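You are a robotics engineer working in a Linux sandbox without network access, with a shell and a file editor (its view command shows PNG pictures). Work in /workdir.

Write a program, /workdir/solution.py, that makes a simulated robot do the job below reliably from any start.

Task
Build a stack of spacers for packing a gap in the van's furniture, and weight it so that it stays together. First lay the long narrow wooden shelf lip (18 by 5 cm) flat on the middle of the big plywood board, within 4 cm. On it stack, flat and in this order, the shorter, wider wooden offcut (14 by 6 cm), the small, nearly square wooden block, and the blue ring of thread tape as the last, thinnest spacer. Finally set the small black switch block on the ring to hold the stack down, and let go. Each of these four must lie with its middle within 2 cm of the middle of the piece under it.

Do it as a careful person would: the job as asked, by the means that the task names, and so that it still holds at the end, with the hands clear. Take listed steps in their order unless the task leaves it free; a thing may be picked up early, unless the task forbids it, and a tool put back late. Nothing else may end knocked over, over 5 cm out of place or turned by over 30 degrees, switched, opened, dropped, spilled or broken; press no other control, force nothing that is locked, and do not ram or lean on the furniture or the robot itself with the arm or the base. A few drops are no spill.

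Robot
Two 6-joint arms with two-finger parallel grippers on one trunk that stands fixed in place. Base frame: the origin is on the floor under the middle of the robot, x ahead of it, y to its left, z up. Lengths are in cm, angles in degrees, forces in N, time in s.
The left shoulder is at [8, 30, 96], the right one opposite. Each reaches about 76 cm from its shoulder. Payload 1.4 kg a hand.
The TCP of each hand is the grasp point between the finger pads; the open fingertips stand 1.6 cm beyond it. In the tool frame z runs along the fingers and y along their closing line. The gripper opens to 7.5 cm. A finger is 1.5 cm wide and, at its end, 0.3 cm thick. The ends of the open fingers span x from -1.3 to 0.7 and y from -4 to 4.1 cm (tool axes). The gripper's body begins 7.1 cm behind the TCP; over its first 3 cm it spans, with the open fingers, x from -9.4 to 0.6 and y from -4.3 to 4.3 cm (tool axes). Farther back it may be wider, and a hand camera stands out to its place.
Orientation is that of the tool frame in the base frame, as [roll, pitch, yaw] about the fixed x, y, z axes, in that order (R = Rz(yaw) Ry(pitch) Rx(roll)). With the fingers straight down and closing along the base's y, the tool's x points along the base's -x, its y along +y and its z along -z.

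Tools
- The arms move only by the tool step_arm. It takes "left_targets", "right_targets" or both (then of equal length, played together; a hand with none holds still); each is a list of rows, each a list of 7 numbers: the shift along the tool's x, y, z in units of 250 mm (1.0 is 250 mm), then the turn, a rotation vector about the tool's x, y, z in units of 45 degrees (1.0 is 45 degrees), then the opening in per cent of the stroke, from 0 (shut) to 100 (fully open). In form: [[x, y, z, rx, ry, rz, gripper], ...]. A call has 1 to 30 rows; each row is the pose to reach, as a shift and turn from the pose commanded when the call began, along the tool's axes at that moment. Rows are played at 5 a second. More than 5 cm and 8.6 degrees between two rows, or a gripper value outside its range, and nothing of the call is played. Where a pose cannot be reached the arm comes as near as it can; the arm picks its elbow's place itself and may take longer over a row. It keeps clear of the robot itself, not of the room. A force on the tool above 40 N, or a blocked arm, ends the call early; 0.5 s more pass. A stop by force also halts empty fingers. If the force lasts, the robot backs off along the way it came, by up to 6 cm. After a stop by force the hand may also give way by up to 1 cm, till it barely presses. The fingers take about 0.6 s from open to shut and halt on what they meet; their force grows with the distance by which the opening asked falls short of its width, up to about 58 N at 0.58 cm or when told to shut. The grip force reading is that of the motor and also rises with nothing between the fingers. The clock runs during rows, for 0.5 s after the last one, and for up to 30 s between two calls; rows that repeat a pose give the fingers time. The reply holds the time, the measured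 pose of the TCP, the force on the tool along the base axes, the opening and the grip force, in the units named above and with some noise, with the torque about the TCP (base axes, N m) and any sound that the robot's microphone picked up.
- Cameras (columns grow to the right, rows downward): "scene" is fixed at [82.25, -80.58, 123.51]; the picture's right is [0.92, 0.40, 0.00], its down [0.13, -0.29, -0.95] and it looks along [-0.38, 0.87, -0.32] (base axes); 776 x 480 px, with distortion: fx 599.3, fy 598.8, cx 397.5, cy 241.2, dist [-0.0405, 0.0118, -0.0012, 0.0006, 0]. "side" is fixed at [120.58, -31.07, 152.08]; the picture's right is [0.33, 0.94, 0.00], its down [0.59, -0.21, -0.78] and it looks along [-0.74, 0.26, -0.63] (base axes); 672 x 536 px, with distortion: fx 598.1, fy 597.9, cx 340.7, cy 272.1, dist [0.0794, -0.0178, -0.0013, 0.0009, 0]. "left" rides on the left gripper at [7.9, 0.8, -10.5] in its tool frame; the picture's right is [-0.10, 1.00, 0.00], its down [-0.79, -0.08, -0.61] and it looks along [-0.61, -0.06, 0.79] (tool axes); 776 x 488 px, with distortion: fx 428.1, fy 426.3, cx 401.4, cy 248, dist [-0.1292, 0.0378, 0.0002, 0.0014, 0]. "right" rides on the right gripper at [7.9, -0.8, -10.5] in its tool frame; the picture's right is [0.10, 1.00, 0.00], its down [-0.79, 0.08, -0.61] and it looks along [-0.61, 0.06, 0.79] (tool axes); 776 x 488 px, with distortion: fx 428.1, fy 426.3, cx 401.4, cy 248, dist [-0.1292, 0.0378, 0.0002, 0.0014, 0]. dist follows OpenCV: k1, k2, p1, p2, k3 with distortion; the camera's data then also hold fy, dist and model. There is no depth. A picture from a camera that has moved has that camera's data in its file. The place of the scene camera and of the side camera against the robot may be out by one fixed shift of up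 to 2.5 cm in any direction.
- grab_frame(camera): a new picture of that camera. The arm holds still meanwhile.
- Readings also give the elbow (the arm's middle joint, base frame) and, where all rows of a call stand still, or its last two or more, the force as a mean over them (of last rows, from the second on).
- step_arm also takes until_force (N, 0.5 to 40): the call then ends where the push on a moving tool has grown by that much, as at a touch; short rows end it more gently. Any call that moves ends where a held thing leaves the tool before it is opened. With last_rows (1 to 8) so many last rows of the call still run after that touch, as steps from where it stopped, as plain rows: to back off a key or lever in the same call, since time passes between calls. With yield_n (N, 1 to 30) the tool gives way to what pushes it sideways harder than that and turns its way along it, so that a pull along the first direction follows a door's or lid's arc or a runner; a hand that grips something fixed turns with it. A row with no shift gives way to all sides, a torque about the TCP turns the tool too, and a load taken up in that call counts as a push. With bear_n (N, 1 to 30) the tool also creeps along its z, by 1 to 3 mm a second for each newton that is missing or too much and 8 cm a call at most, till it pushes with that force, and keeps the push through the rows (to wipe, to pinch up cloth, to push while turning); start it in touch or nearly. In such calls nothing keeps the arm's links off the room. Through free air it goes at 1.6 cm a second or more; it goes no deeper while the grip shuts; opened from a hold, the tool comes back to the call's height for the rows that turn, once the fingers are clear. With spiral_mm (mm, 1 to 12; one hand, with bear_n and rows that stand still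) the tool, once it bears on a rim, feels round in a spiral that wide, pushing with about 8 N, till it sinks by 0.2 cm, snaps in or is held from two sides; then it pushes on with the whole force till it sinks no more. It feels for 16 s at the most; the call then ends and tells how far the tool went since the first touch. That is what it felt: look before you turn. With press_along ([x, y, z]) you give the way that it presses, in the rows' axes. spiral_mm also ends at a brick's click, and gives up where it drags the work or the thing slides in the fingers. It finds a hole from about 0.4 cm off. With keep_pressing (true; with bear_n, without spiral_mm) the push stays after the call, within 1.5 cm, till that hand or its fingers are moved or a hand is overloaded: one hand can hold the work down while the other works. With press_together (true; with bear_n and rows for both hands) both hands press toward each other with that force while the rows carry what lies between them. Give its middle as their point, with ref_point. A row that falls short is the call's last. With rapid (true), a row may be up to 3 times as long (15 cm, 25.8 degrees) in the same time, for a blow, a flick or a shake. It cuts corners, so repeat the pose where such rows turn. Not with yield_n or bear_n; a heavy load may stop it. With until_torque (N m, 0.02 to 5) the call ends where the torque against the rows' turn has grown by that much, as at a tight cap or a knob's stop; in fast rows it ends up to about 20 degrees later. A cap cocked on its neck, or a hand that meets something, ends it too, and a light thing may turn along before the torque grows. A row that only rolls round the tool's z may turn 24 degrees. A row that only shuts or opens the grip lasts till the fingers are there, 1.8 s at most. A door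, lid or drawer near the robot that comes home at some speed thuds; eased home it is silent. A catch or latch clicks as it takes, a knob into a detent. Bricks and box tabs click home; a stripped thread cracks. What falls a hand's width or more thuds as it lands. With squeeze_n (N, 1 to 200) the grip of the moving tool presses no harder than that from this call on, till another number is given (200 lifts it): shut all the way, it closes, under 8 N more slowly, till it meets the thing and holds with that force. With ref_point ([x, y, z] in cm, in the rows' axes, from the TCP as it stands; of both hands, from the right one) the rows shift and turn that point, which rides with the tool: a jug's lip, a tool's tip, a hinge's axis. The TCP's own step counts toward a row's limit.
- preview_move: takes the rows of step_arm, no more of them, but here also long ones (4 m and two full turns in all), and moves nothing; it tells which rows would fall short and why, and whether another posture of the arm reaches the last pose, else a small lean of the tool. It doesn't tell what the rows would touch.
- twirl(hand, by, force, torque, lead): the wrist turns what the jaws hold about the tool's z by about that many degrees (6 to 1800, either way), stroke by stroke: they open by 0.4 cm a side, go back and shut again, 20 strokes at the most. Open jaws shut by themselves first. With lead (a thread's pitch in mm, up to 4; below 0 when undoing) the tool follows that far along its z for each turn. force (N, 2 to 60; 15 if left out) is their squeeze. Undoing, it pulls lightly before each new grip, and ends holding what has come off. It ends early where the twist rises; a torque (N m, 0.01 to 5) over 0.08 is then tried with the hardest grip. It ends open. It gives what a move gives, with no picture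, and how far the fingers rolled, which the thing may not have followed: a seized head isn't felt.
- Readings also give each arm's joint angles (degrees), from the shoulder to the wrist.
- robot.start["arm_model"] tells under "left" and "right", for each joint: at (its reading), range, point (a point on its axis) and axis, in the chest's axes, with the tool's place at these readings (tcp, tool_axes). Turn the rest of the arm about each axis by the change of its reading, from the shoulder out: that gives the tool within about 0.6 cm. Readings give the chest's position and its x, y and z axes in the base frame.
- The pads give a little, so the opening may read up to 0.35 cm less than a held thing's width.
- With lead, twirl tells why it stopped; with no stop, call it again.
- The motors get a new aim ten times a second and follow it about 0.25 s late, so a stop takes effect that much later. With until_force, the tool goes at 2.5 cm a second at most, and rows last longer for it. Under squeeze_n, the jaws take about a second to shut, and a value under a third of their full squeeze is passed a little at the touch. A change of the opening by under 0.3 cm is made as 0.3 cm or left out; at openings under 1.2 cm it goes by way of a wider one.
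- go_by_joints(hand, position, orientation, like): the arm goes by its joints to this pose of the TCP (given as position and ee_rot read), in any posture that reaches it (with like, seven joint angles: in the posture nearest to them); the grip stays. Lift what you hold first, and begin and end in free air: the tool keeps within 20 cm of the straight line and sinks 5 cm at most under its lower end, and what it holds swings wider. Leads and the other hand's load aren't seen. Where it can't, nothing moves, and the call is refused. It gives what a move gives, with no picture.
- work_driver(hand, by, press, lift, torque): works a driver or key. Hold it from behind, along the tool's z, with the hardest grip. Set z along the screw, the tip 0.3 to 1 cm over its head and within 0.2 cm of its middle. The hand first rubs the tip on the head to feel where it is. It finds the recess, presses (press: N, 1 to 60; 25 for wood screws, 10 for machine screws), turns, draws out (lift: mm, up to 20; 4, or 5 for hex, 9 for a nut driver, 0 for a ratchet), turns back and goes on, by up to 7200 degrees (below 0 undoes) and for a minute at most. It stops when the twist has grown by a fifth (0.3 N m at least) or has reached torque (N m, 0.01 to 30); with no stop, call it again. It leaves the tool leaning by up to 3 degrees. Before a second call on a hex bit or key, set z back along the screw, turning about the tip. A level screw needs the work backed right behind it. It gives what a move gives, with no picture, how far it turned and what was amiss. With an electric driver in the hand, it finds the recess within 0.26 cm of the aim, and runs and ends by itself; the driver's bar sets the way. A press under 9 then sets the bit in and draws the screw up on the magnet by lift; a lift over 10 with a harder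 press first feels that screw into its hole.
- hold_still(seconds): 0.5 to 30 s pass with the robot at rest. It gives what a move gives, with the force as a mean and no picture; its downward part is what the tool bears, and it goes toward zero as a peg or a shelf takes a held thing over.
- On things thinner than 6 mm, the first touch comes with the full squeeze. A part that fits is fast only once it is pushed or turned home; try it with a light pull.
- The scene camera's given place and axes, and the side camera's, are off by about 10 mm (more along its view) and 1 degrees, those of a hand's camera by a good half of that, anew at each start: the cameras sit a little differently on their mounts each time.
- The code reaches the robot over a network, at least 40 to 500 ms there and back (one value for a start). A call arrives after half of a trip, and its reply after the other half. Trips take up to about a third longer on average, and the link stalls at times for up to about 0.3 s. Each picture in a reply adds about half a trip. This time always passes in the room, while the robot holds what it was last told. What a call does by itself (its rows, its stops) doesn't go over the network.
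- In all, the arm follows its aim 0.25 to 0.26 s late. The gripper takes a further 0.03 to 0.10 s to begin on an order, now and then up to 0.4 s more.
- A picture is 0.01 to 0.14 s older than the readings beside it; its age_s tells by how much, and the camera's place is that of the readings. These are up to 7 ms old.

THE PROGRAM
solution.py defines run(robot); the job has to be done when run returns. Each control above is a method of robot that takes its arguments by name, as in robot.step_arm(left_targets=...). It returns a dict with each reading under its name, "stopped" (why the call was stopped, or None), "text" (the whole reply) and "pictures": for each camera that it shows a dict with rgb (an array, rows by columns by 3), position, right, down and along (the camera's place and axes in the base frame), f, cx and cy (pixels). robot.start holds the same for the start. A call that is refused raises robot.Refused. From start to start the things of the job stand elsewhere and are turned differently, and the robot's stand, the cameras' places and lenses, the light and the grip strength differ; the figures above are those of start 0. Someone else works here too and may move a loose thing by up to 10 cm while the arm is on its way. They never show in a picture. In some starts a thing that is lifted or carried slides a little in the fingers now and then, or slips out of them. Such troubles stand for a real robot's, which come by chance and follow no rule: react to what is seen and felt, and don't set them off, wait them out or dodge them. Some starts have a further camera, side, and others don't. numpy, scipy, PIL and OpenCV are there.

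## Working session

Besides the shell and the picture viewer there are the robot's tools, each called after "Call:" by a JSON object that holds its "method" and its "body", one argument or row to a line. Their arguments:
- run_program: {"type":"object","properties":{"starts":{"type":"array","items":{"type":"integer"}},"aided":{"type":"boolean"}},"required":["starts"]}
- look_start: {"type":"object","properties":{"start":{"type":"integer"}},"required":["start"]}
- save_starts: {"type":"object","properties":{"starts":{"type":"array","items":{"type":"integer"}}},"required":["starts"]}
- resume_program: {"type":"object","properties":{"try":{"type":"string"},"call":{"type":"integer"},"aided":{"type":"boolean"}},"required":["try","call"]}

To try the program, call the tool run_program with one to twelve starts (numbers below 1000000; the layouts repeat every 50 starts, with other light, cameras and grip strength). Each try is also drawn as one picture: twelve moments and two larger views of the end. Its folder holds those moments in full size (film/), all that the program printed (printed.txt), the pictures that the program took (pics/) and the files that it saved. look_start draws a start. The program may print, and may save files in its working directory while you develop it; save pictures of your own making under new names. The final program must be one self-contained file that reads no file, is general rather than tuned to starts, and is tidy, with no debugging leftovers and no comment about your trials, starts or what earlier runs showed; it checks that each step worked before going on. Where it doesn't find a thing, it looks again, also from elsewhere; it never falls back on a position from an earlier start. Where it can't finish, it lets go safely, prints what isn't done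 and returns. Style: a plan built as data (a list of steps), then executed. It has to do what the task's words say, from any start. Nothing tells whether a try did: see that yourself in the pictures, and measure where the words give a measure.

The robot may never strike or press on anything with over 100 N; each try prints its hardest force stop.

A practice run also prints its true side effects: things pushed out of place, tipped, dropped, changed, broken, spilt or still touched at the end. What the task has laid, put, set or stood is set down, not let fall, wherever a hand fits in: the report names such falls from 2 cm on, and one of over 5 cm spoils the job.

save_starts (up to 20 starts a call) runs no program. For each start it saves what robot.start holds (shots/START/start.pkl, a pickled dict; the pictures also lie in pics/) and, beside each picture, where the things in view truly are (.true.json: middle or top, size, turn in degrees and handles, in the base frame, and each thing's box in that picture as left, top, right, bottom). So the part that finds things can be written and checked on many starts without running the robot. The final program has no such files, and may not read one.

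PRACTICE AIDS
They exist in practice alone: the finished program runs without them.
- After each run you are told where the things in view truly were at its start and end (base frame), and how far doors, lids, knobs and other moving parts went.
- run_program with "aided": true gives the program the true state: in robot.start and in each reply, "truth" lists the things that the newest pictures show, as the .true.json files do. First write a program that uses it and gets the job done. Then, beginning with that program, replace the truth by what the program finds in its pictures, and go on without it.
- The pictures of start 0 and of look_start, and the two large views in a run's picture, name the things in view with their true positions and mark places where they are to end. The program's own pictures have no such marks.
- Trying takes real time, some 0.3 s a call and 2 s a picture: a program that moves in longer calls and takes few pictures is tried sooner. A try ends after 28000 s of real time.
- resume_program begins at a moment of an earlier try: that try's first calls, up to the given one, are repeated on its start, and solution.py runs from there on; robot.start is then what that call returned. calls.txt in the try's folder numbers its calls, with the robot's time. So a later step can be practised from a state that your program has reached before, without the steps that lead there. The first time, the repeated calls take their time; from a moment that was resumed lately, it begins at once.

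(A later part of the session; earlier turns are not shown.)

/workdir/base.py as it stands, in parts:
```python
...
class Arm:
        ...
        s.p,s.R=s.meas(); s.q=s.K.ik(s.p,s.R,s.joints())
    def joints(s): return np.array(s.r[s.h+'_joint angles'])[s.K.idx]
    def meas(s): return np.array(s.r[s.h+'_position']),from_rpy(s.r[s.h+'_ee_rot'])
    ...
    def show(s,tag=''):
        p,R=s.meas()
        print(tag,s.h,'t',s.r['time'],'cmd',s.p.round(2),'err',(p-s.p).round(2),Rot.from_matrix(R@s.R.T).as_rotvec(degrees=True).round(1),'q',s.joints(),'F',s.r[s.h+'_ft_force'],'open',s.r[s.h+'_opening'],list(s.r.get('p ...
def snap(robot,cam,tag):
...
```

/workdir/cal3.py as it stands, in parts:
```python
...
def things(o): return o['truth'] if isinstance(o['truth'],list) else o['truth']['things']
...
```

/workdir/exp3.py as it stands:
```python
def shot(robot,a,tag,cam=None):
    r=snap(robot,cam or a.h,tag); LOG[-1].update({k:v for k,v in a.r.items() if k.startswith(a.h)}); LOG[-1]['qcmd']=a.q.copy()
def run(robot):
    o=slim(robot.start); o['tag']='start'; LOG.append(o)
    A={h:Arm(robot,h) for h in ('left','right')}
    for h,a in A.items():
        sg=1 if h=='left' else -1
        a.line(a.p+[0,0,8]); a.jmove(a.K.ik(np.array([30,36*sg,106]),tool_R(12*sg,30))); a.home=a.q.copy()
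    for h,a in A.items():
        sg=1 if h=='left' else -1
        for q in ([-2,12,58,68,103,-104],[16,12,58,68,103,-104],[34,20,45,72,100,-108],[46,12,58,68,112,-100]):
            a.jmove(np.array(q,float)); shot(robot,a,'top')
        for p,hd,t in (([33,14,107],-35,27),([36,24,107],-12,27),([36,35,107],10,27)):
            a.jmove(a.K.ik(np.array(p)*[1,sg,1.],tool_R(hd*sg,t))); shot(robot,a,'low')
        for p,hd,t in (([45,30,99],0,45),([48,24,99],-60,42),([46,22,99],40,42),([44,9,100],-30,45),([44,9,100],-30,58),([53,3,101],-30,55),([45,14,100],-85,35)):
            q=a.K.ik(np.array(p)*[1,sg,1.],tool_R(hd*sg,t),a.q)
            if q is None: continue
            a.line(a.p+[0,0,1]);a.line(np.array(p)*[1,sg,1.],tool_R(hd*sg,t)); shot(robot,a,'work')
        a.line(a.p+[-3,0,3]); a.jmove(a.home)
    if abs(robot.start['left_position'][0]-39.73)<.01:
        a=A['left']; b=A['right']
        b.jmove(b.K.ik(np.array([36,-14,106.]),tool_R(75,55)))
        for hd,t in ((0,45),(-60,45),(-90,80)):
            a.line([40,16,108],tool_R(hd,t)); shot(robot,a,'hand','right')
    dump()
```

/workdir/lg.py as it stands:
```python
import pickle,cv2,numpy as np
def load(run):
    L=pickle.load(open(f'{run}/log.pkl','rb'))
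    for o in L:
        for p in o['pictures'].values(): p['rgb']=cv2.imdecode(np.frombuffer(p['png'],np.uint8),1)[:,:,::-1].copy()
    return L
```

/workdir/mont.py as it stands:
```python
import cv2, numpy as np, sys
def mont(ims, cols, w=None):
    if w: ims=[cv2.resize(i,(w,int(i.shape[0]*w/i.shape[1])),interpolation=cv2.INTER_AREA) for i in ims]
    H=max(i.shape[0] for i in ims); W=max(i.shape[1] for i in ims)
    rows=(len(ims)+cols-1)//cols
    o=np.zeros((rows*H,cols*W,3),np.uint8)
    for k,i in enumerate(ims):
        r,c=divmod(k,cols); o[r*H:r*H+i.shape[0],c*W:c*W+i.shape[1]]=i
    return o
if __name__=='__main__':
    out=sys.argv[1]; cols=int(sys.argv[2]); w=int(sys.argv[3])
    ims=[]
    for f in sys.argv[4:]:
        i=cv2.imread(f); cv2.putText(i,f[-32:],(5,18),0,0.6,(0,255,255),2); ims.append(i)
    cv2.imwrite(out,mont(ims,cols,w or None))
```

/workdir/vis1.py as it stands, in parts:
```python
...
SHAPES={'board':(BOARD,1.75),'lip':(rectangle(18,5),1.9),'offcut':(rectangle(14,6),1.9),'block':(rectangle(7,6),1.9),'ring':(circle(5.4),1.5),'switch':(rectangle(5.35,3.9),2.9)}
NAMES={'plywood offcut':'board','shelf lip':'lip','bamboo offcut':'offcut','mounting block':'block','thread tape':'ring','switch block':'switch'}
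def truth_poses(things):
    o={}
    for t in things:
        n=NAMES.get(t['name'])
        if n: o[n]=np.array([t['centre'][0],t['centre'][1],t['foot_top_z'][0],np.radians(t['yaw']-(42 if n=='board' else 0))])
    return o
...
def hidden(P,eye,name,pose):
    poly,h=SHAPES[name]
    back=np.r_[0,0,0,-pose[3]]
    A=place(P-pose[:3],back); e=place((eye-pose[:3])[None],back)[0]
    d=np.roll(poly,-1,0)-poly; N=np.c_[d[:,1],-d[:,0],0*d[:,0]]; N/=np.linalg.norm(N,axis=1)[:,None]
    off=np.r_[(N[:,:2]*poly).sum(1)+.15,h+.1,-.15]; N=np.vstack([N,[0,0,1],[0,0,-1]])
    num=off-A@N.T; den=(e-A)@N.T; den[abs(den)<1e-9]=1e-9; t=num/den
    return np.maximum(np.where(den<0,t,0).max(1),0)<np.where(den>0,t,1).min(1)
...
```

View /workdir/v/a.png

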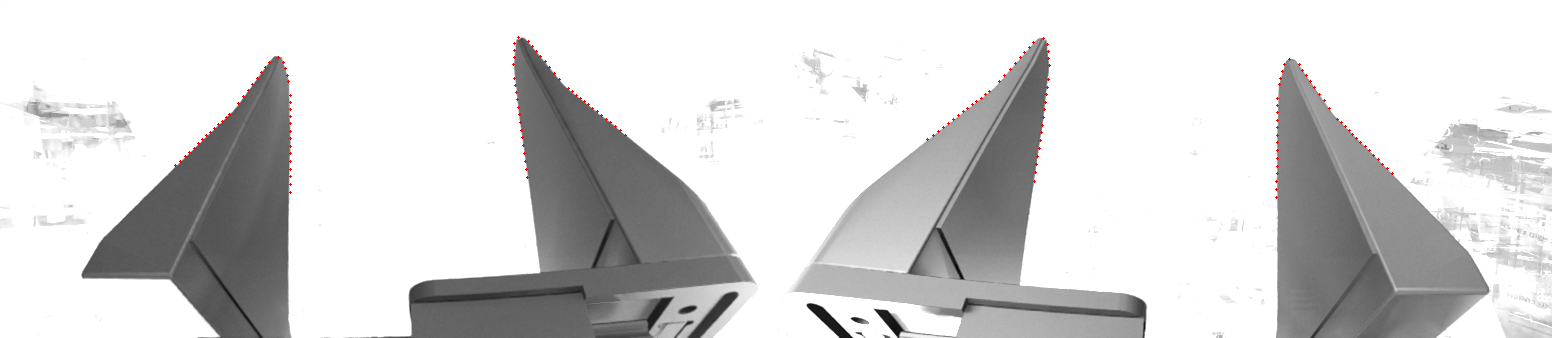

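```bash
mkdir -p /workdir/src; cd /workdir; cat > src/a_geometry.py <<'E'
"""Stacks four spacers on the plywood board and weights them with the switch block.

The hand cameras fit edge models of the things and of the fingers. One filter keeps the
things' poses together with each arm's own errors, so the fingers are steered by where
they really are. Lengths are in cm; angles are in degrees unless they are rotation vectors.
"""
from dataclasses import dataclass, field

import cv2
import numpy as np

HANDS = ("left", "right")
SIDE = {"left": 1, "right": -1}
BENCH_Z = 90.0
UP = np.array([0.0, 0.0, 1.0])


# ---------------------------------------------------------------- geometry

def turn(vector):
    return cv2.Rodrigues(np.asarray(vector, float))[0]


def turn_vector(rotation):
    skew = (rotation - rotation.T)[[2, 0, 1], [1, 2, 0]] / 2
    sine, cosine = np.linalg.norm(skew), (np.trace(rotation) - 1) / 2
    if cosine < -0.9:
        return cv2.Rodrigues(np.ascontiguousarray(rotation))[0].ravel()
    return skew * (np.arctan2(sine, cosine) / sine if sine > 1e-12 else 1.0)


def frame(position=(0, 0, 0), rotation=None):
    pose = np.eye(4)
    pose[:3, 3] = position
    if rotation is not None:
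        left, _, right = np.linalg.svd(rotation)
        pose[:3, :3] = left @ right
    return pose


def nudge(six):
    """The frame of a shift and a rotation vector."""
    pose = np.eye(4)
    pose[:3, 3], pose[:3, :3] = six[:3], turn(six[3:])
    return pose


def inverse(pose):
    back = np.eye(4)
    back[:3, :3] = pose[:3, :3].T
    back[:3, 3] = -back[:3, :3] @ pose[:3, 3]
    return back


def apply(pose, points):
    return np.asarray(points) @ pose[:3, :3].T + pose[:3, 3]


def shifted(pose, by):
    return frame(by) @ pose


def flat(x, y, z, yaw):
    return nudge([x, y, z, 0, 0, np.radians(yaw)])


def yaw_of(pose):
    return np.degrees(np.arctan2(pose[1, 0], pose[0, 0]))


def lean_of(pose):
    return np.degrees(np.arccos(np.clip(pose[2, 2], -1, 1)))


def wrap(angle, period=360):
    return (angle + period / 2) % period - period / 2


def ahead(heading):
    return np.array([np.cos(np.radians(heading)), np.sin(np.radians(heading)), 0.0])


def tool_frame(position, heading, tilt):
    """Jaws level, fingers tilted from straight down toward the heading, camera behind them."""
    sine, cosine = np.sin(np.radians(tilt)), np.cos(np.radians(tilt))
    x, z = -cosine * ahead(heading) - sine * UP, sine * ahead(heading) - cosine * UP
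    return frame(position, np.column_stack([x, np.cross(z, x), z]))


def apart(a, b):
    """The distance and the angle between two poses."""
    angle = np.linalg.norm(turn_vector(a[:3, :3].T @ b[:3, :3]))
    return np.linalg.norm(a[:3, 3] - b[:3, 3]), np.degrees(angle)


def between(a, b, share):
    pose = a @ nudge(np.r_[0, 0, 0, share * turn_vector(a[:3, :3].T @ b[:3, :3])])
    pose[:3, 3] = a[:3, 3] + share * (b[:3, 3] - a[:3, 3])
    return pose


def read_pose(reply, hand):
    roll, pitch, yaw = np.radians(reply[hand + "_ee_rot"])
    return frame(reply[hand + "_position"], turn([0, 0, yaw]) @ turn([0, pitch, 0]) @ turn([roll, 0, 0]))


class Kinematics:
    """An arm's six joints, from the model that the robot gives."""

    def __init__(self, start, hand):
        model, chest = start["arm_model"][hand], np.array(start["chest position"])
        self.used = np.linalg.norm(model["axis"], axis=1) > 0.5
        self.at, self.range, self.points, axes = (
            np.array(model[key], float)[self.used] for key in ("at", "range", "point", "axis"))
        self.points += chest
        self.axes = axes / np.linalg.norm(axes, axis=1)[:, None]
        self.tool = frame(chest + model["tcp"], np.array(model["tool_axes"]).T)

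    def chain(self, joints):
        """The tool's pose, a point on each joint's axis, and the axes."""
        pose, points, axes = np.eye(4), np.empty((6, 3)), np.empty((6, 3))
        for i, angle in enumerate(np.radians(joints - self.at)):
            points[i], axes[i] = apply(pose, self.points[i]), pose[:3, :3] @ self.axes[i]
            link = np.eye(4)
            link[:3, :3] = turn(self.axes[i] * angle)
            link[:3, 3] = self.points[i] - link[:3, :3] @ self.points[i]
            pose = pose @ link
        return pose @ self.tool, points, axes

    def forward(self, joints):
        return self.chain(joints)[0]

    def solve(self, goal, seed, margin=1.0):
        """The joints that reach the goal, or None."""
        joints, last = np.array(seed, float), np.inf
        for count in range(40):
            pose, points, axes = self.chain(joints)
            error = np.r_[goal[:3, 3] - pose[:3, 3], 20 * turn_vector(goal[:3, :3] @ pose[:3, :3].T)]
            size = np.linalg.norm(error)
            if size < 0.005:
                return joints
            if count > 8 and size > 0.97 * last:
                break
            slope = np.vstack([np.cross(axes, pose[:3, 3] - points).T, 20 * axes.T])
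            step = np.degrees(np.linalg.solve(slope.T @ slope + min(size, 2) * np.eye(6), slope.T @ error))
            step *= min(1, 30 / abs(step).max())
            joints = np.clip(joints + step, self.range[:, 0] + margin, self.range[:, 1] - margin)
            last = size
        return None

    def loads(self, joints):
        """About how hard the arm's own weight turns each joint, in units of 3 N m."""
        pose, points, axes = self.chain(joints)
        masses = [(2, 0.9, points[2]), (3, 0.7, points[3]), (4, 0.4, points[4]),
                  (6, 1.0, apply(pose, [-4, 0, -11]))]
        return np.array([sum(mass * np.cross(place - points[i], -UP) @ axes[i]
                             for last, mass, place in masses if i < last) for i in range(6)]) / 30
E
cat > src/b_shapes.py <<'E'


# ---------------------------------------------------------------- shapes

def rectangle(length, width):
    return np.array([[-length, -width], [length, -width], [length, width], [-length, width]]) / 2


def circle(diameter, corners):
    angles = np.arange(corners) * 2 * np.pi / corners
    return np.c_[np.cos(angles), np.sin(angles)] * diameter / 2 * (1 + np.pi ** 2 / (3 * corners ** 2))


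# Which way the log colour changes from outside an edge to inside it.
TONES = {"wood": (1, -1.55, 0.55), "blue": (-1, 0, 1), "black": (-1, -1, -1), "steel": (-1, 0, 1),
         "lit": (1, 1, 1), "shaded": (0, -1, -1), "any": (0, 0, 0)}


class Prism:
    """An upright prism over a convex outline, in its thing's own axes."""

    def __init__(self, outline, low, high, tone):
        self.outline, self.low, self.high, self.tone = np.array(outline, float), low, high, tone
        along = np.roll(self.outline, -1, axis=0) - self.outline
        outward = np.c_[along[:, 1], -along[:, 0], np.zeros(len(along))]
        outward /= np.linalg.norm(outward, axis=1)[:, None]
        self.normals = np.vstack([outward, UP, -UP])
        self.offsets = np.r_[(outward[:, :2] * self.outline).sum(axis=1), high, -low]

    def corners(self):
        return np.array([[x, y, z] for z in (self.low, self.high) for x, y in self.outline])

    def distance(self, points):
        """Roughly how far the points lie outside; below zero inside."""
        beyond = points @ self.normals.T - self.offsets
        side, level = beyond[..., :-2].max(axis=-1), beyond[..., -2:].max(axis=-1)
        return np.hypot(np.maximum(side, 0), np.maximum(level, 0)) + np.minimum(np.maximum(side, level), 0)

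    def hides(self, points, eye, rim):
        room = self.offsets + rim - points @ self.normals.T
        rate = (eye - points) @ self.normals.T
        share = room / np.where(abs(rate) < 1e-9, 1e-9, rate)
        return np.where(rate < 0, share, 0).max(axis=1).clip(0) < np.where(rate >= 0, share, 1).min(axis=1)

    def edges(self, eye):
        """The edges in sight, each as its two ends, a way into its face, and its tone."""
        facing = self.normals @ eye > self.offsets
        sides, top, bottom = facing[:-2], facing[-2], facing[-1]
        wall = "shaded" if self.tone == "wood" else self.tone
        crease = {"wood": "lit", "blue": "any"}.get(self.tone)
        found = []
        for i, a in enumerate(self.outline):
            b = self.outline[(i + 1) % len(sides)]
            for z, cap, down, tone in ((self.high, top, -UP, self.tone), (self.low, bottom, UP, wall)):
                if cap and sides[i]:
                    found.append((np.r_[a, z], np.r_[b, z], -self.normals[i], crease))
                elif cap:
                    found.append((np.r_[a, z], np.r_[b, z], -self.normals[i], tone))
                elif sides[i]:
                    found.append((np.r_[a, z], np.r_[b, z], down, wall))
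            if sides[i] != sides[i - 1]:
                inward = (b if sides[i] else self.outline[i - 1]) - a
                found.append((np.r_[a, self.low], np.r_[a, self.high], np.r_[inward, 0], wall))
        return [edge for edge in found if edge[3]]


@dataclass
class Shape:
    title: str
    body: Prism
    period: float = 180          # the turn after which it looks the same; 0 if round
    fittings: list = field(default_factory=list)

    @property
    def parts(self):
        return [self.body] + self.fittings

    @property
    def top(self):
        return max(part.high for part in self.parts)


SHAPES = {
    "board": Shape("plywood board",
                   Prism([[-4.65, -13.2], [9.27, -10.05], [1.56, 16.7], [-4.95, 13.78]], 0, 1.77, "wood"), 360),
    "lip": Shape("shelf lip", Prism(rectangle(18, 5), 0, 1.87, "wood")),
    "offcut": Shape("offcut", Prism(rectangle(14, 6), 0, 1.87, "wood")),
    "block": Shape("small block", Prism(rectangle(7, 6), 0, 1.87, "wood"),
                   fittings=[Prism(circle(2.5, 16), 2.8, 2.95, "steel")]),
    "ring": Shape("tape ring", Prism(circle(5.4, 32), 0, 1.5, "blue"), 0),
    "switch": Shape("switch block", Prism(rectangle(5.35, 3.88), 0.05, 2.9, "black")),
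}

# One open finger in the tool's axes, y counted from its pad: the two outlines that the
# hand's camera sees, and the rest of its bulk.
FINGER_BACK = np.array([[0.49, 0, 1.6], [-0.76, 0, 1.51], [-3.01, 0, -1.5]])
FINGER_FRONT = np.array([[0.45, 0.32, 1.6], [0.89, 0.51, -1.64], [1.2, 1.13, -4.0]])
FINGER_ROOT = np.array([[0.6, 2.5, -5.2], [0.6, 2.5, -7.0], [0.6, 0, -7.0], [-7.0, 0, -6.8]])
FULL_OPENING = 7.5


def finger_points(points, opening, side):
    return (points + [0, opening / 2, 0]) * [1, side, 1]
E
cat > src/c_picture.py <<'E'


# ---------------------------------------------------------------- pictures

class Picture:
    """One picture of a hand's camera, with the means to find edges in it."""
    DIRECTIONS = 8

    def __init__(self, shot):
        self.rgb = np.asarray(shot["rgb"])[..., :3].astype(np.float32)
        self.size = np.array(self.rgb.shape[1::-1])
        self.focal = np.array([shot["f"], shot.get("fy", shot["f"])])
        self.middle = np.array([shot["cx"], shot["cy"]])
        self.lens = np.array(shot.get("dist", [0] * 5), float)[:4]
        self.given = frame(shot["position"], np.column_stack([shot["right"], shot["down"], shot["along"]]))
        self.soft = cv2.GaussianBlur(self.rgb, (0, 0), 0.7)
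        self.log = np.log(cv2.GaussianBlur(self.rgb, (0, 0), 1.0) + 12)
        self.warmth = self.log[..., 0] - self.log[..., 2]
        self.hidden = np.zeros(self.rgb.shape[:2], np.uint8)
        slopes = [cv2.Sobel(self.log, -1, dx, 1 - dx) / 8 for dx in (1, 0)]
        self.whiten = self._whitening(slopes)
        self.maps = self._edge_maps([cv2.transform(slope, self.whiten) for slope in slopes])

    def _whitening(self, slopes):
        """The colour scaling under which grain and the bench's stripes have unit size."""
        wooden = (self.warmth > 0.2) & (self.log[..., 1] > np.percentile(self.log[..., 1], 45))
        if wooden.mean() < 0.02:
            wooden[:] = True
        samples = np.vstack([cv2.blur(slope, (3, 3))[wooden][::5] for slope in slopes]).astype(float)
        kept = samples[np.linalg.norm(samples, axis=1) <= np.percentile(np.linalg.norm(samples, axis=1), 90)]
        for _ in range(3):
            values, vectors = np.linalg.eigh(kept.T @ kept / len(kept) + 1e-7 * np.eye(3))
            whiten = (vectors / np.sqrt(values)).T
            kept = samples[np.linalg.norm(samples @ whiten.T, axis=1) < 4]
        return whiten.astype(np.float32)

    def _edge_maps(self, slopes):
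        """At half size, per blur and direction: how much more edge there is than round about."""
        strengths = []
        for angle in np.arange(self.DIRECTIONS) * np.pi / self.DIRECTIONS:
            stroke = np.zeros((11, 11), np.float32)
            for step in np.linspace(-5, 5, 41):
                stroke[round(5 + step * np.cos(angle)), round(5 - step * np.sin(angle))] += 1 / 41
            across = cv2.filter2D(cv2.addWeighted(slopes[0], np.cos(angle), slopes[1], np.sin(angle), 0), -1, stroke)
            strengths.append(np.sqrt(cv2.transform(across * across, np.ones((1, 3), np.float32))))
        maps = []
        for i, strength in enumerate(strengths):
            clear = np.maximum(strength - strengths[i - self.DIRECTIONS // 2], 0) ** 2
            edge = cv2.resize(clear / (clear + 12), None, fx=0.5, fy=0.5, interpolation=cv2.INTER_AREA)
            levels = [cv2.GaussianBlur(cv2.dilate(edge, np.ones((grow, grow))), (0, 0), blur)
                      for grow, blur in ((3, 2.2), (1, 1.3), (1, 0.5))]
            maps.append([level - 0.7 * cv2.blur(level, (21, 21)) for level in levels])
        return np.array(maps).swapaxes(0, 1)

    def project(self, points):
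        """Pixels of points that are given in the camera's axes."""
        depth = np.maximum(points[..., 2], 0.5)
        x, y = points[..., 0] / depth, points[..., 1] / depth
        k1, k2, p1, p2 = self.lens
        square = np.minimum(x * x + y * y, 2.5)
        scale = 1 + k1 * square + k2 * square * square
        bent = [x * scale + 2 * p1 * x * y + p2 * (square + 2 * x * x),
                y * scale + p1 * (square + 2 * y * y) + 2 * p2 * x * y]
        return np.stack(bent, axis=-1) * self.focal + self.middle

    def hide_fingers(self, mount, opening, rim):
        to_camera = inverse(mount)
        self.hidden[:] = 0
        for side in (1, -1):
            outline = np.vstack([FINGER_BACK[::-1], FINGER_FRONT, FINGER_ROOT[:2]])
            outline = np.vstack([finger_points(outline, opening, side), finger_points(FINGER_ROOT[3:], opening, side)])
            pixels = self.project(apply(to_camera, outline))
            pixels = np.insert(pixels, -1, pixels[-2:] + [0, 300], axis=0)
            cv2.fillPoly(self.hidden, [np.rint(pixels).astype(np.int32)], 1)
        rail = self.project(apply(to_camera, [[0.6, y, -6.2] for y in np.linspace(-1, 1, 5) * (opening / 2 + 2.5)]))
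        cv2.fillPoly(self.hidden, [np.rint(np.vstack([rail, rail[[-1, 0]] + [0, 300]])).astype(np.int32)], 1)
        self.hidden = cv2.dilate(self.hidden, cv2.getStructuringElement(cv2.MORPH_ELLIPSE, (2 * rim + 1,) * 2))

    def inside(self, pixels, border=3):
        return ((pixels > border) & (pixels < self.size - 1 - border)).all(axis=-1)

    def in_sight(self, pixels):
        x, y = np.moveaxis(np.clip(np.rint(pixels), 0, self.size - 1).astype(int), -1, 0)
        return self.inside(pixels) & (self.hidden[y, x] == 0)

    def match(self, a, b, normals, tones, reach):
        """For strokes from a to b: how far along its normal the nearest fitting edge lies, and how clear it is."""
        steps = np.arange(-reach - 2.5, reach + 2.6, 0.5)
        grid = (a[:, None, None] + (b - a)[:, None, None] * np.linspace(0.06, 0.94, 9)[None, None, :, None]
                + normals[:, None, None] * steps[None, :, None, None]).astype(np.float32)
        profile = cv2.remap(self.soft, grid.reshape(len(a), -1, 2), None, cv2.INTER_LINEAR,
                            borderMode=cv2.BORDER_REPLICATE).reshape(*grid.shape[:3], 3).mean(axis=2)
        level = cv2.blur(profile, (9, 1))[:, 1:-1] + 12
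        rise, steps = profile[:, 2:] - profile[:, :-2], steps[1:-1]
        slope = (rise / level) @ self.whiten.T
        strength = np.linalg.norm(slope, axis=2)
        strength *= np.where(((rise / level) * tones[:, None]).sum(axis=2) >= 0, 1, 0.3)
        peak = (strength >= np.roll(strength, 1, axis=1)) & (strength > np.roll(strength, -1, axis=1))
        clear = peak * strength ** 2 / (strength ** 2 + 12) * (abs(steps) <= reach)
        best = (clear * strength ** 0.25 * np.exp(-(steps / reach) ** 2)).argmax(axis=1).clip(4, len(steps) - 5)
        rows, near = np.arange(len(a)), best[:, None] + np.arange(-4, 5)
        even = (rise[rows[:, None], near] / level[rows, best][:, None]) @ self.whiten.T
        bump = (even * slope[rows, best][:, None]).sum(axis=2)
        bump = np.maximum(bump - 0.6 * bump.max(axis=1, keepdims=True), 0) + 1e-9
        return (bump * steps[near]).sum(axis=1) / bump.sum(axis=1), clear[rows, best]

    def from_above(self, image, camera, xs, ys, z):
        """The image as a map of the level z, and which cells of it are in sight."""
        grid = np.stack(np.meshgrid(xs, ys, [z], indexing="ij"), axis=-1)[:, :, 0]
        points = apply(inverse(camera), grid)
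        pixels = self.project(points)
        seen = self.in_sight(pixels) & (points[..., 2] > 3)
        return cv2.remap(image, pixels.astype(np.float32), None, cv2.INTER_LINEAR), seen
E
cat > src/d_world.py <<'E'


# ---------------------------------------------------------------- what is where

def spread(cm, degrees):
    return np.r_[np.broadcast_to(cm, 3), np.radians(np.broadcast_to(degrees, 3))]


# An arm's errors: joint offsets, sag per load, the camera's seat, and a rest that varies with posture.
OFFSETS, SAG, SEAT, REST = slice(0, 6), slice(6, 12), slice(12, 18), slice(18, 24)
ARM_SPREAD = np.r_[1.2, 1.2, 1.5, 2.5, 2.5, 2.5, [0.6] * 6, spread(0.5, 0.7), spread(0.15, 0.3)]
LYING = spread([1.0, 1.0, 0.02], [0.1, 0.1, 8])
SETTLED = spread([0.3, 0.3, 0.03], [0.1, 0.1, 3])


@dataclass
class Strokes:
    """Short pieces of the edges that a picture should show, in their owners' axes."""
    owner: np.ndarray
    edge: np.ndarray
    a: np.ndarray
    b: np.ndarray
    inward: np.ndarray
    tone: np.ndarray

    def only(self, kept):
        return Strokes(*(column[kept] for column in vars(self).values()))


class World:
    """A Kalman filter over the errors of both arms and the poses of the things."""

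    def __init__(self, start):
        self.kinematics = {hand: Kinematics(start, hand) for hand in HANDS}
        sizes = {**{hand: len(ARM_SPREAD) for hand in HANDS}, **{name: 6 for name in SHAPES}}
        ends = np.cumsum(list(sizes.values()))
        self.index = {key: np.arange(end - size, end) for (key, size), end in zip(sizes.items(), ends)}
        self.state, self.cov = np.zeros(ends[-1]), np.eye(ends[-1])
        self.anchor, self.holder = {}, {}
        self.joints, self.loads, self.opening, self.given_seat = {}, {}, {}, {}
        self.random = np.random.default_rng(0)
        for hand in HANDS:
            self._reset(self.index[hand], ARM_SPREAD)
            self.read(hand, start)
            self.given_seat[hand] = inverse(self.kinematics[hand].tool) @ Picture(start["pictures"][hand]).given

    def _reset(self, index, sigma):
        self.state[index], self.cov[index], self.cov[:, index] = 0, 0, 0
        self.cov[index, index] = np.square(sigma)

    def read(self, hand, reply):
        """Takes over an arm's readings; the farther it has moved, the less is known of its rest error."""
        kinematics = self.kinematics[hand]
        coarse = np.array(reply[hand + "_joint angles"])[kinematics.used]
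        fine = kinematics.solve(read_pose(reply, hand), coarse, margin=-5)
        joints = coarse if fine is None or abs(fine - coarse).max() > 1 else fine
        if hand in self.joints:
            keep, rest = np.exp(-np.linalg.norm(joints - self.joints[hand]) / 60), self.index[hand][REST]
            self.state[rest] *= keep
            self.cov[rest] *= keep
            self.cov[:, rest] *= keep
            self.cov[rest, rest] += (1 - keep ** 2) * ARM_SPREAD[REST] ** 2
        self.joints[hand], self.loads[hand] = joints, kinematics.loads(joints)
        self.opening[hand] = reply[hand + "_opening"]

    def tool(self, hand, state=None, joints=None):
        """Where the tool really is, now or at other joint readings."""
        errors = (self.state if state is None else state)[self.index[hand]]
        loads = self.loads[hand] if joints is None else self.kinematics[hand].loads(joints)
        joints = self.joints[hand] if joints is None else joints
        return self.kinematics[hand].forward(joints + errors[OFFSETS] + errors[SAG] * loads) @ nudge(errors[REST])

    def joints_for(self, hand, goal, seed, margin=1.0):
        """The joint readings at which the tool really is at the goal, or None."""
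        kinematics, joints = self.kinematics[hand], seed
        for _ in range(3):
            error = inverse(self.tool(hand, joints=joints)) @ kinematics.forward(joints)
            joints = kinematics.solve(goal @ error, joints, margin)
            if joints is None:
                break
        return joints

    def seat(self, hand, state=None):
        """The camera's pose in the tool's axes."""
        return self.given_seat[hand] @ nudge((self.state if state is None else state)[self.index[hand][SEAT]])

    def camera(self, hand):
        return self.tool(hand) @ self.seat(hand)

    def local(self, name, state=None):
        """A thing's pose in the base frame, or in the axes of the tool that holds it."""
        return self.anchor[name] @ nudge((self.state if state is None else state)[self.index[name]])

    def pose(self, name):
        return self.tool(self.holder[name]) @ self.local(name) if self.holder[name] else self.local(name)

    def put(self, name, pose, sigma, holder=None):
        self.anchor[name] = inverse(self.tool(holder)) @ pose if holder else pose
        self.holder[name] = holder
        self._reset(self.index[name], sigma * (np.arange(6) < (6 if SHAPES[name].period else 5)) + 1e-5)

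    def forget(self, name):
        self.anchor.pop(name, None)
        self.holder.pop(name, None)

    def save(self):
        return self.state.copy(), self.cov.copy(), dict(self.anchor), dict(self.holder)

    def restore(self, saved):
        self.state, self.cov, self.anchor, self.holder = (part.copy() for part in saved)

    def _in_camera(self, hand, state):
        """The frame of each thing, and of the fingers, in the camera's axes."""
        frames = {"fingers": inverse(self.seat(hand, state))}
        frames[hand], frames[None] = frames["fingers"], frames["fingers"] @ inverse(self.tool(hand, state))
        for name, holder in self.holder.items():
            if holder not in frames:
                frames[holder] = frames[None] @ self.tool(holder, state)
            frames[name] = frames[holder] @ self.local(name, state)
        return frames

    def _pixels(self, picture, hand, strokes, points, state):
        frames, placed = self._in_camera(hand, state), np.empty_like(points)
        for owner in set(strokes.owner):
            placed[..., strokes.owner == owner, :] = apply(frames[owner], points[..., strokes.owner == owner, :])
        return picture.project(placed)

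    def _strokes(self, picture, hand, names):
        frames, rows = self._in_camera(hand, self.state), []
        for name in names:
            if name == "fingers":
                edges = [(*finger_points(line[i:i + 2], self.opening[hand], side), np.array([0, way * side, 0]), "black")
                         for line, way in ((FINGER_BACK, 1), (FINGER_FRONT, -1)) for i in (0, 1) for side in (1, -1)]
            else:
                edges = [edge for part in SHAPES[name].parts for edge in part.edges(inverse(frames[name])[:3, 3])]
            for number, (a, b, inward, tone) in enumerate(edges):
                length = np.linalg.norm(b - a) * picture.focal[0] / max(apply(frames[name], (a + b) / 2)[2], 8)
                cuts = np.linspace(a, b, max(1, round(length / 20)) + 1)
                rows += [(name, number, p, q, inward / np.linalg.norm(inward), TONES[tone]) for p, q in zip(cuts, cuts[1:])]
        strokes = Strokes(*(np.array(column) for column in zip(*rows)))
        middles = (strokes.a + strokes.b) / 2
        for owner in names:
            middles[strokes.owner == owner] = apply(frames[owner], middles[strokes.owner == owner])
        kept = (middles[:, 2] > 3) & picture.inside(picture.project(middles), -60)
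        for name in self.anchor:
            back = inverse(frames[name])
            for part in SHAPES[name].parts:
                rim = np.where(strokes.owner == name, -0.02, np.where(strokes.owner == "fingers", 0.3, -0.02))
                kept &= ~part.hides(apply(back, middles), back[:3, 3], rim[:, None])
        return strokes.only(kept)

    def _slopes(self, picture, hand, strokes, index):
        """The strokes' middles in pixels, and how they move with these parts of the state."""
        middles = (strokes.a + strokes.b) / 2
        pixels, slopes = self._pixels(picture, hand, strokes, middles, self.state), []
        for i in index:
            state = self.state.copy()
            state[i] += 1e-4
            slopes.append((self._pixels(picture, hand, strokes, middles, state) - pixels) / 1e-4)
        return pixels, np.stack(slopes, axis=-1)

    def _search(self, picture, hand, names, index, cov):
        """Moves these parts of the state, within their covariance, to where the edges fit best."""
        strokes = self._strokes(picture, hand, names)
        if len(strokes.owner) < 5:
            return
        pixels, slopes = self._slopes(picture, hand, strokes, index)
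        values, vectors = np.linalg.eigh(cov)
        root = vectors * np.sqrt(values.clip(0))
        ends = self._pixels(picture, hand, strokes, np.array([strokes.a, strokes.b]), self.state)
        along = ends[1] - ends[0]
        weights = np.minimum(np.linalg.norm(along, axis=1) / 20, 1.3).astype(np.float32)
        direction = np.rint(np.arctan2(along[:, 0], -along[:, 1]) / np.pi * Picture.DIRECTIONS).astype(int)
        _, sizes, ways = np.linalg.svd((slopes @ root).reshape(-1, len(index)), full_matrices=False)
        sizes /= np.sqrt(len(pixels))
        ways, sizes = ways[sizes > 0.3], sizes[sizes > 0.3]
        if not len(sizes):
            return
        moves = (slopes @ root @ ways.T).reshape(-1, len(sizes)).T.astype(np.float32) / 2
        blind = np.ones(picture.maps.shape[2:], bool)
        blind[2:-2, 2:-2] = False if names == ["fingers"] else picture.hidden[::2, ::2][2:-2, 2:-2] > 0
        maps = np.where(blind, np.float32(0.08), picture.maps)
        guesses = 1.3 * self.random.standard_normal((int(np.clip(4 * np.prod(1 + sizes / 3), 500, 12000)), len(sizes)))
        guesses[0] = 0
        for level, jitter, kept in ((0, 3, 150), (0, 2, 100), (1, 1.5, 60), (1, 1, 40), (2, 0.7, 20), (2, 0.4, 8), (2, 0, 1)):
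            spots = (guesses.astype(np.float32) @ moves).reshape(len(guesses), -1, 2) + (pixels / 2 + 0.25).astype(np.float32)
            x, y = (spots[..., i].clip(0, blind.shape[1 - i] - 1).astype(np.int32) for i in (0, 1))
            score = maps[level][direction % Picture.DIRECTIONS, y, x] @ weights - 0.12 * (guesses ** 2).sum(axis=1)
            best = guesses[np.argsort(-score)[:kept]]
            guesses = np.tile(best, (max(2, 1500 // kept), 1))
            guesses[len(best):] += self.random.standard_normal(guesses[len(best):].shape) * np.minimum(jitter / sizes, 0.5)
        self.state[index] += root @ ways.T @ best[0]

    def _measure(self, picture, hand, strokes, reach):
        """Each stroke's normal, the offset of its edge, that edge's clearness, and the stroke's worth."""
        middles = (strokes.a + strokes.b) / 2
        points = np.array([strokes.a, strokes.b, middles, middles + 0.05 * strokes.inward])
        a, b, middle, inner = self._pixels(picture, hand, strokes, points, self.state)
        length = np.linalg.norm(b - a, axis=1)
        normals = (b - a)[:, ::-1] * [-1, 1] / np.maximum(length, 1e-6)[:, None]
        normals *= np.where(((inner - middle) * normals).sum(axis=1) < 0, -1, 1)[:, None]
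        offsets, clear = picture.match(a, b, normals, strokes.tone, reach)
        seen = np.where(strokes.owner == "fingers", picture.inside(middle), picture.in_sight(a) & picture.in_sight(b))
        return normals, offsets, clear, seen * np.minimum(length / 20, 1)

    def _refine(self, picture, hand, names, prior, reaches):
        """An iterated filter update from the present state. Gives each owner's fit."""
        keys = {hand} | {key for name in names if name != "fingers" for key in (name, self.holder[name]) if key}
        index = np.concatenate([self.index[key] for key in sorted(keys)])
        strokes, gain = self._strokes(picture, hand, names), None
        if not len(strokes.owner):
            self.state = prior.copy()
            return {name: Fit(0, 0) for name in names}
        for count, reach in enumerate(reaches):
            if count % 2 == 0:
                slopes = self._slopes(picture, hand, strokes, index)[1]
            normals, offsets, clear, worth = self._measure(picture, hand, strokes, reach)
            rows = np.einsum("ij,ijk->ik", normals, slopes)
            wanted, left = offsets + rows @ (self.state - prior)[index], offsets
            for _ in range(3):
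                weights = worth * clear / (1 + (left / (0.3 * reach)) ** 2) ** 2
                information = rows.T @ (rows * weights[:, None])
                gain = self.cov[:, index] @ np.linalg.inv(np.eye(len(index)) + information @ self.cov[np.ix_(index, index)])
                self.state = prior + gain @ rows.T @ (weights * wanted)
                left = wanted - rows @ (self.state - prior)[index]
        self.cov -= gain @ information @ self.cov[index]
        self.cov = (self.cov + self.cov.T) / 2
        return self._fits(picture, hand, strokes, names)

    def _fits(self, picture, hand, strokes, names):
        _, offsets, clear, worth = self._measure(picture, hand, strokes, 2.5)
        met = worth * np.minimum(clear / 0.6, 1) * np.clip(2 - abs(offsets), 0, 1)
        return {name: Fit(worth[strokes.owner == name].sum(), met[strokes.owner == name].sum()) for name in names}


@dataclass
class Fit:
    """How many strokes of a thing a picture should show, and how many it does."""
    due: float
    met: float

    @property
    def share(self):
        return self.met / max(self.due, 1e-6)
E
cat > build.sh <<'E'
#!/bin/bash
cd /workdir; cat src/[a-y]_*.py > lib.py
E
chmod +x build.sh; ./build.sh
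cat > dev.py <<'E'
from lib import *
import pickle,glob,sys,time
from lg import load
from mont import mont
np.set_printoptions(precision=2,suppress=True,linewidth=220)
NAMES={'plywood offcut':'board','shelf lip':'lip','bamboo offcut':'offcut','mounting block':'block','thread tape':'ring','switch block':'switch'}
def truth_of(o):
    T=o['truth'] if isinstance(o['truth'],list) else o['truth']['things']
    return {NAMES[t['name']]:flat(t['centre'][0],t['centre'][1],t['foot_top_z'][0],t['yaw']-(42 if NAMES[t['name']]=='board' else 0)) for t in T if t['name'] in NAMES}
def draw(w,pic,hand,names=None,s=1,text=''):
    im=cv2.resize(pic.rgb[:,:,::-1].astype(np.uint8),None,fx=s,fy=s,interpolation=cv2.INTER_CUBIC)
    names=names or list(w.anchor)+['fingers']
    st=w._strokes(pic,hand,names)
    if len(st.owner):
        a,b=w._pixels(pic,hand,st,np.array([st.a,st.b]),w.state); n,off,cl,wo=w._measure(pic,hand,st,2.5)
        for p,q,o,c,k in zip(a,b,off,cl,wo):
            if k>0: cv2.line(im,tuple((((p*.75+q*.25)+.5)*s*16-8).astype(int).tolist()),tuple((((p*.25+q*.75)+.5)*s*16-8).astype(int).tolist()),(0,255,0) if abs(o)<1.5 and c>.3 else (0,0,255),1,cv2.LINE_AA,4)
    cs=cv2.findContours(cv2.resize(pic.hidden,None,fx=s,fy=s),cv2.RETR_EXTERNAL,cv2.CHAIN_APPROX_SIMPLE)[0]; cv2.drawContours(im,cs,-1,(120,60,0),1)
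    cv2.putText(im,text,(5,20),0,.6,(0,255,255),2)
    return im
E
cat > cal5.py <<'E'
from dev import *
out={}
for run in sys.argv[1:]:
    L=load(run); w=World(L[0]); TT=truth_of(L[0]); ims=[]; rec=[]
    for i,o in enumerate(L):
        if o['tag'] not in('top','low','work'): continue
        h=list(o['pictures'])[0]; t0=time.time(); pic=Picture(o['pictures'][h]); t1=time.time(); w.read(h,o); TT.update(truth_of(o))
        for n,T in TT.items(): w.put(n,T,spread([.04,.04,.02],[.05,.05,.3]))
        prior=w.state.copy(); ix=w.index[h]; pred=w.camera(h); pt=w.tool(h)
        w._search(pic,h,['fingers'],ix[SEAT],w.cov[np.ix_(ix[SEAT],ix[SEAT])]); pic.hide_fingers(w.seat(h),7.5,5)
        fs=w._refine(pic,h,['fingers'],prior,(4,3,2)); prior=w.state.copy()
        w._search(pic,h,list(TT),ix,w.cov[np.ix_(ix,ix)])
        f=w._refine(pic,h,list(TT),prior,(5,4,3,2.5,2,2))
        d=inverse(pt)@w.tool(h)
        print(i,h[0],o['tag'],'pred err',w.tool(h)[:3,3]-pt[:3,3],np.degrees(turn_vector(d[:3,:3])).round(1),'fing %.2f'%fs['fingers'].share,' '.join(f'{n[:2]} {x.share:.2f}/{x.due:.0f}' for n,x in f.items() if x.due>2),'%.1f %.1f'%(t1-t0,time.time()-t1))
        ims.append(draw(w,pic,h,text=str(i)))
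        rec.append((h,o['tag'],w.joints[h].copy(),o['qcmd'],w.camera(h),sum(x.met for x in f.values()),sum(x.due for x in f.values())))
    for h in HANDS:
        e=w.state[w.index[h]]; print(h,'off',e[OFFSETS],'sag',e[SAG],'seat',e[SEAT][:3],np.degrees(e[SEAT][3:]))
    cv2.imwrite('v/a.png',mont([ims[k] for k in (0,2,4,7,10,12)],2))
E
python3 cal5.py runs/005_start27
```

```text
1 l top pred err [-0.72  0.24 -0.35] [ 1.1 -0.2 -2.5] fing 1.00 li 1.00/4 bo 0.68/3 0.1 0.1
2 l top pred err [ 0.08 -0.04 -0.14] [0.4 0.3 0.6] fing 0.97 li 0.94/37 bo 0.97/29 0.1 0.1
3 l top pred err [ 0.01 -0.   -0.06] [0.3 0.3 0.5] fing 1.00 li 1.00/17 bo 0.98/46 of 1.00/11 bl 0.99/20 sw 0.79/11 0.1 0.1
4 l top pred err [ 0.04  0.01 -0.2 ] [ 0.3 -0.2  0.2] fing 0.99 li 1.00/14 bo 0.97/52 of 0.97/11 bl 0.86/18 ri 1.00/3 sw 1.00/11 0.1 0.1
5 l low pred err [ 0.01 -0.11  0.15] [ 0.7 -0.3  0.2] fing 1.00 li 0.90/10 bo 0.98/43 of 1.00/6 bl 0.99/8 ri 0.97/14 sw 0.82/15 0.1 0.2
6 l low pred err [ 0.05 -0.07  0.14] [ 0.3 -0.1 -0.1] fing 1.00 li 0.84/41 bo 0.98/39 of 0.61/3 bl 0.81/17 ri 0.97/15 sw 0.73/15 0.1 0.2
7 l low pred err [ 0.01 -0.05  0.12] [ 0.3 -0.1 -0.1] fing 0.99 li 0.83/41 bo 1.00/23 sw 0.43/10 0.1 0.2
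8 l work pred err [-0.11  0.08 -0.08] [ 0.2 -0.  -0.2] fing 1.00 li 0.84/35 bo 0.86/25 0.1 0.1
9 l work pred err [ 0.19  0.17 -0.06] [0.1 0.2 0.1] fing 1.00 li 0.59/28 bo 0.99/29 of 0.91/5 bl 0.76/14 ri 0.91/10 sw 0.87/16 0.1 0.2
10 l work pred err [ 0.2  -0.18  0.06] [ 0.4 -0.1 -0.3] fing 1.00 li 0.99/29 bo 0.78/19 0.1 0.1
11 l work pred err [-0.05  0.32 -0.09] [0.2 0.1 0.2] fing 0.99 bo 0.98/63 of 0.89/20 bl 0.85/28 ri 0.97/25 sw 1.00/10 0.1 0.2
12 l work pred err [-0.18 -0.08 -0.16] [0.5 0.1 0.1] fing 1.00 bo 0.94/65 of 0.86/18 bl 0.87/26 ri 0.98/20 sw 0.66/5 0.1 0.3
13 l work pred err [0.01 0.08 0.12] [-0.  -0.1  0.1] fing 1.00 bo 0.99/35 of 0.96/9 0.1 0.1
14 l work pred err [ 0.03  0.05 -0.04] [0.3 0.6 0.1] fing 0.99 bo 1.00/50 of 1.00/17 bl 0.98/15 ri 0.97/16 sw 0.81/15 0.1 0.1
15 r top pred err [-0.48 -0.03 -1.65] [-3.4 -1.3  0.3] fing 0.98 bo 0.98/11 of 1.00/23 0.1 0.1
16 r top pred err [ 0.28 -0.3  -0.07] [-0.4  0.1 -0.5] fing 0.99 bo 1.00/37 of 1.00/26 bl 0.71/3 0.1 0.1
17 r top pred err [ 0.16 -0.34 -0.04] [-0.5  0.1 -0.3] fing 1.00 li 0.99/13 bo 0.83/55 bl 0.86/27 ri 1.00/4 sw 0.77/9 0.1 0.1
18 r top pred err [ 0.22 -0.23 -0.09] [-0.4  0.  -0.5] fing 0.95 li 1.00/10 bo 0.99/47 bl 0.99/20 ri 1.00/6 sw 0.99/9 0.1 0.1
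19 r low pred err [ 0.37 -0.14 -0.14] [ 0.1  0.2 -0.2] fing 1.00 li 1.00/8 bo 0.96/40 of 1.00/14 bl 0.89/31 ri 0.90/13 sw 1.00/3 0.1 0.2
20 r low pred err [0.16 0.41 0.07] [-0.6 -0.   0.2] fing 0.99 li 1.00/5 bo 1.00/39 of 0.99/36 bl 0.94/30 ri 0.96/14 sw 0.47/7 0.1 0.2
21 r low pred err [0.07 0.2  0.18] [-0.5  0.1 -0. ] fing 0.96 bo 0.97/26 of 0.65/27 bl 0.85/21 0.1 0.1
22 r work pred err [ 0.25  0.27 -0.35] [-0.1  0.1  0.4] fing 0.96 bo 0.97/28 of 1.00/33 bl 0.59/6 0.1 0.1
23 r work pred err [0.33 0.09 0.3 ] [-0.1 -0.1  0.3] fing 0.99 li 0.74/9 bo 0.90/31 of 1.00/11 bl 0.87/28 ri 0.96/11 sw 1.00/7 0.1 0.2
24 r work pred err [0.38 0.01 0.13] [-0.2 -0.4 -0. ] fing 0.98 bo 0.96/19 of 0.94/46 bl 1.00/5 0.1 0.1
25 r work pred err [ 0.07 -0.55 -0.23] [ 0.   0.3 -0. ] fing 0.99 li 0.98/18 bo 0.97/52 bl 0.74/35 ri 0.94/23 sw 0.70/14 0.1 0.2
26 r work pred err [-0.03 -0.08 -0.29] [-0.3  0.1  0. ] fing 0.99 li 0.79/14 bo 0.97/60 bl 0.71/32 ri 0.94/24 sw 0.77/14 0.1 0.2
27 r work pred err [ 0.12 -0.08  0.18] [-0.1  0.1 -0. ] fing 1.00 li 0.94/10 bo 0.94/50 0.1 0.1
28 r work pred err [0.01 0.01 0.16] [-0.6  0.3  0.2] fing 1.00 li 0.94/19 bo 0.97/61 bl 0.70/42 ri 0.96/15 sw 1.00/8 0.1 0.2
left off [-0.49  0.28 -0.63  1.41 -0.43  1.85] sag [0.   0.06 0.06 0.44 0.27 0.01] seat [0.37 0.72 0.  ] [0.12 0.59 0.81]
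right off [-1.41  3.76 -2.96  4.04 -1.54 -0.32] sag [ 0.   -0.33  0.14  0.65 -0.17 -0.  ] seat [-0.29  0.09 -1.19] [ 0.41 -0.25 -0.  ]
```

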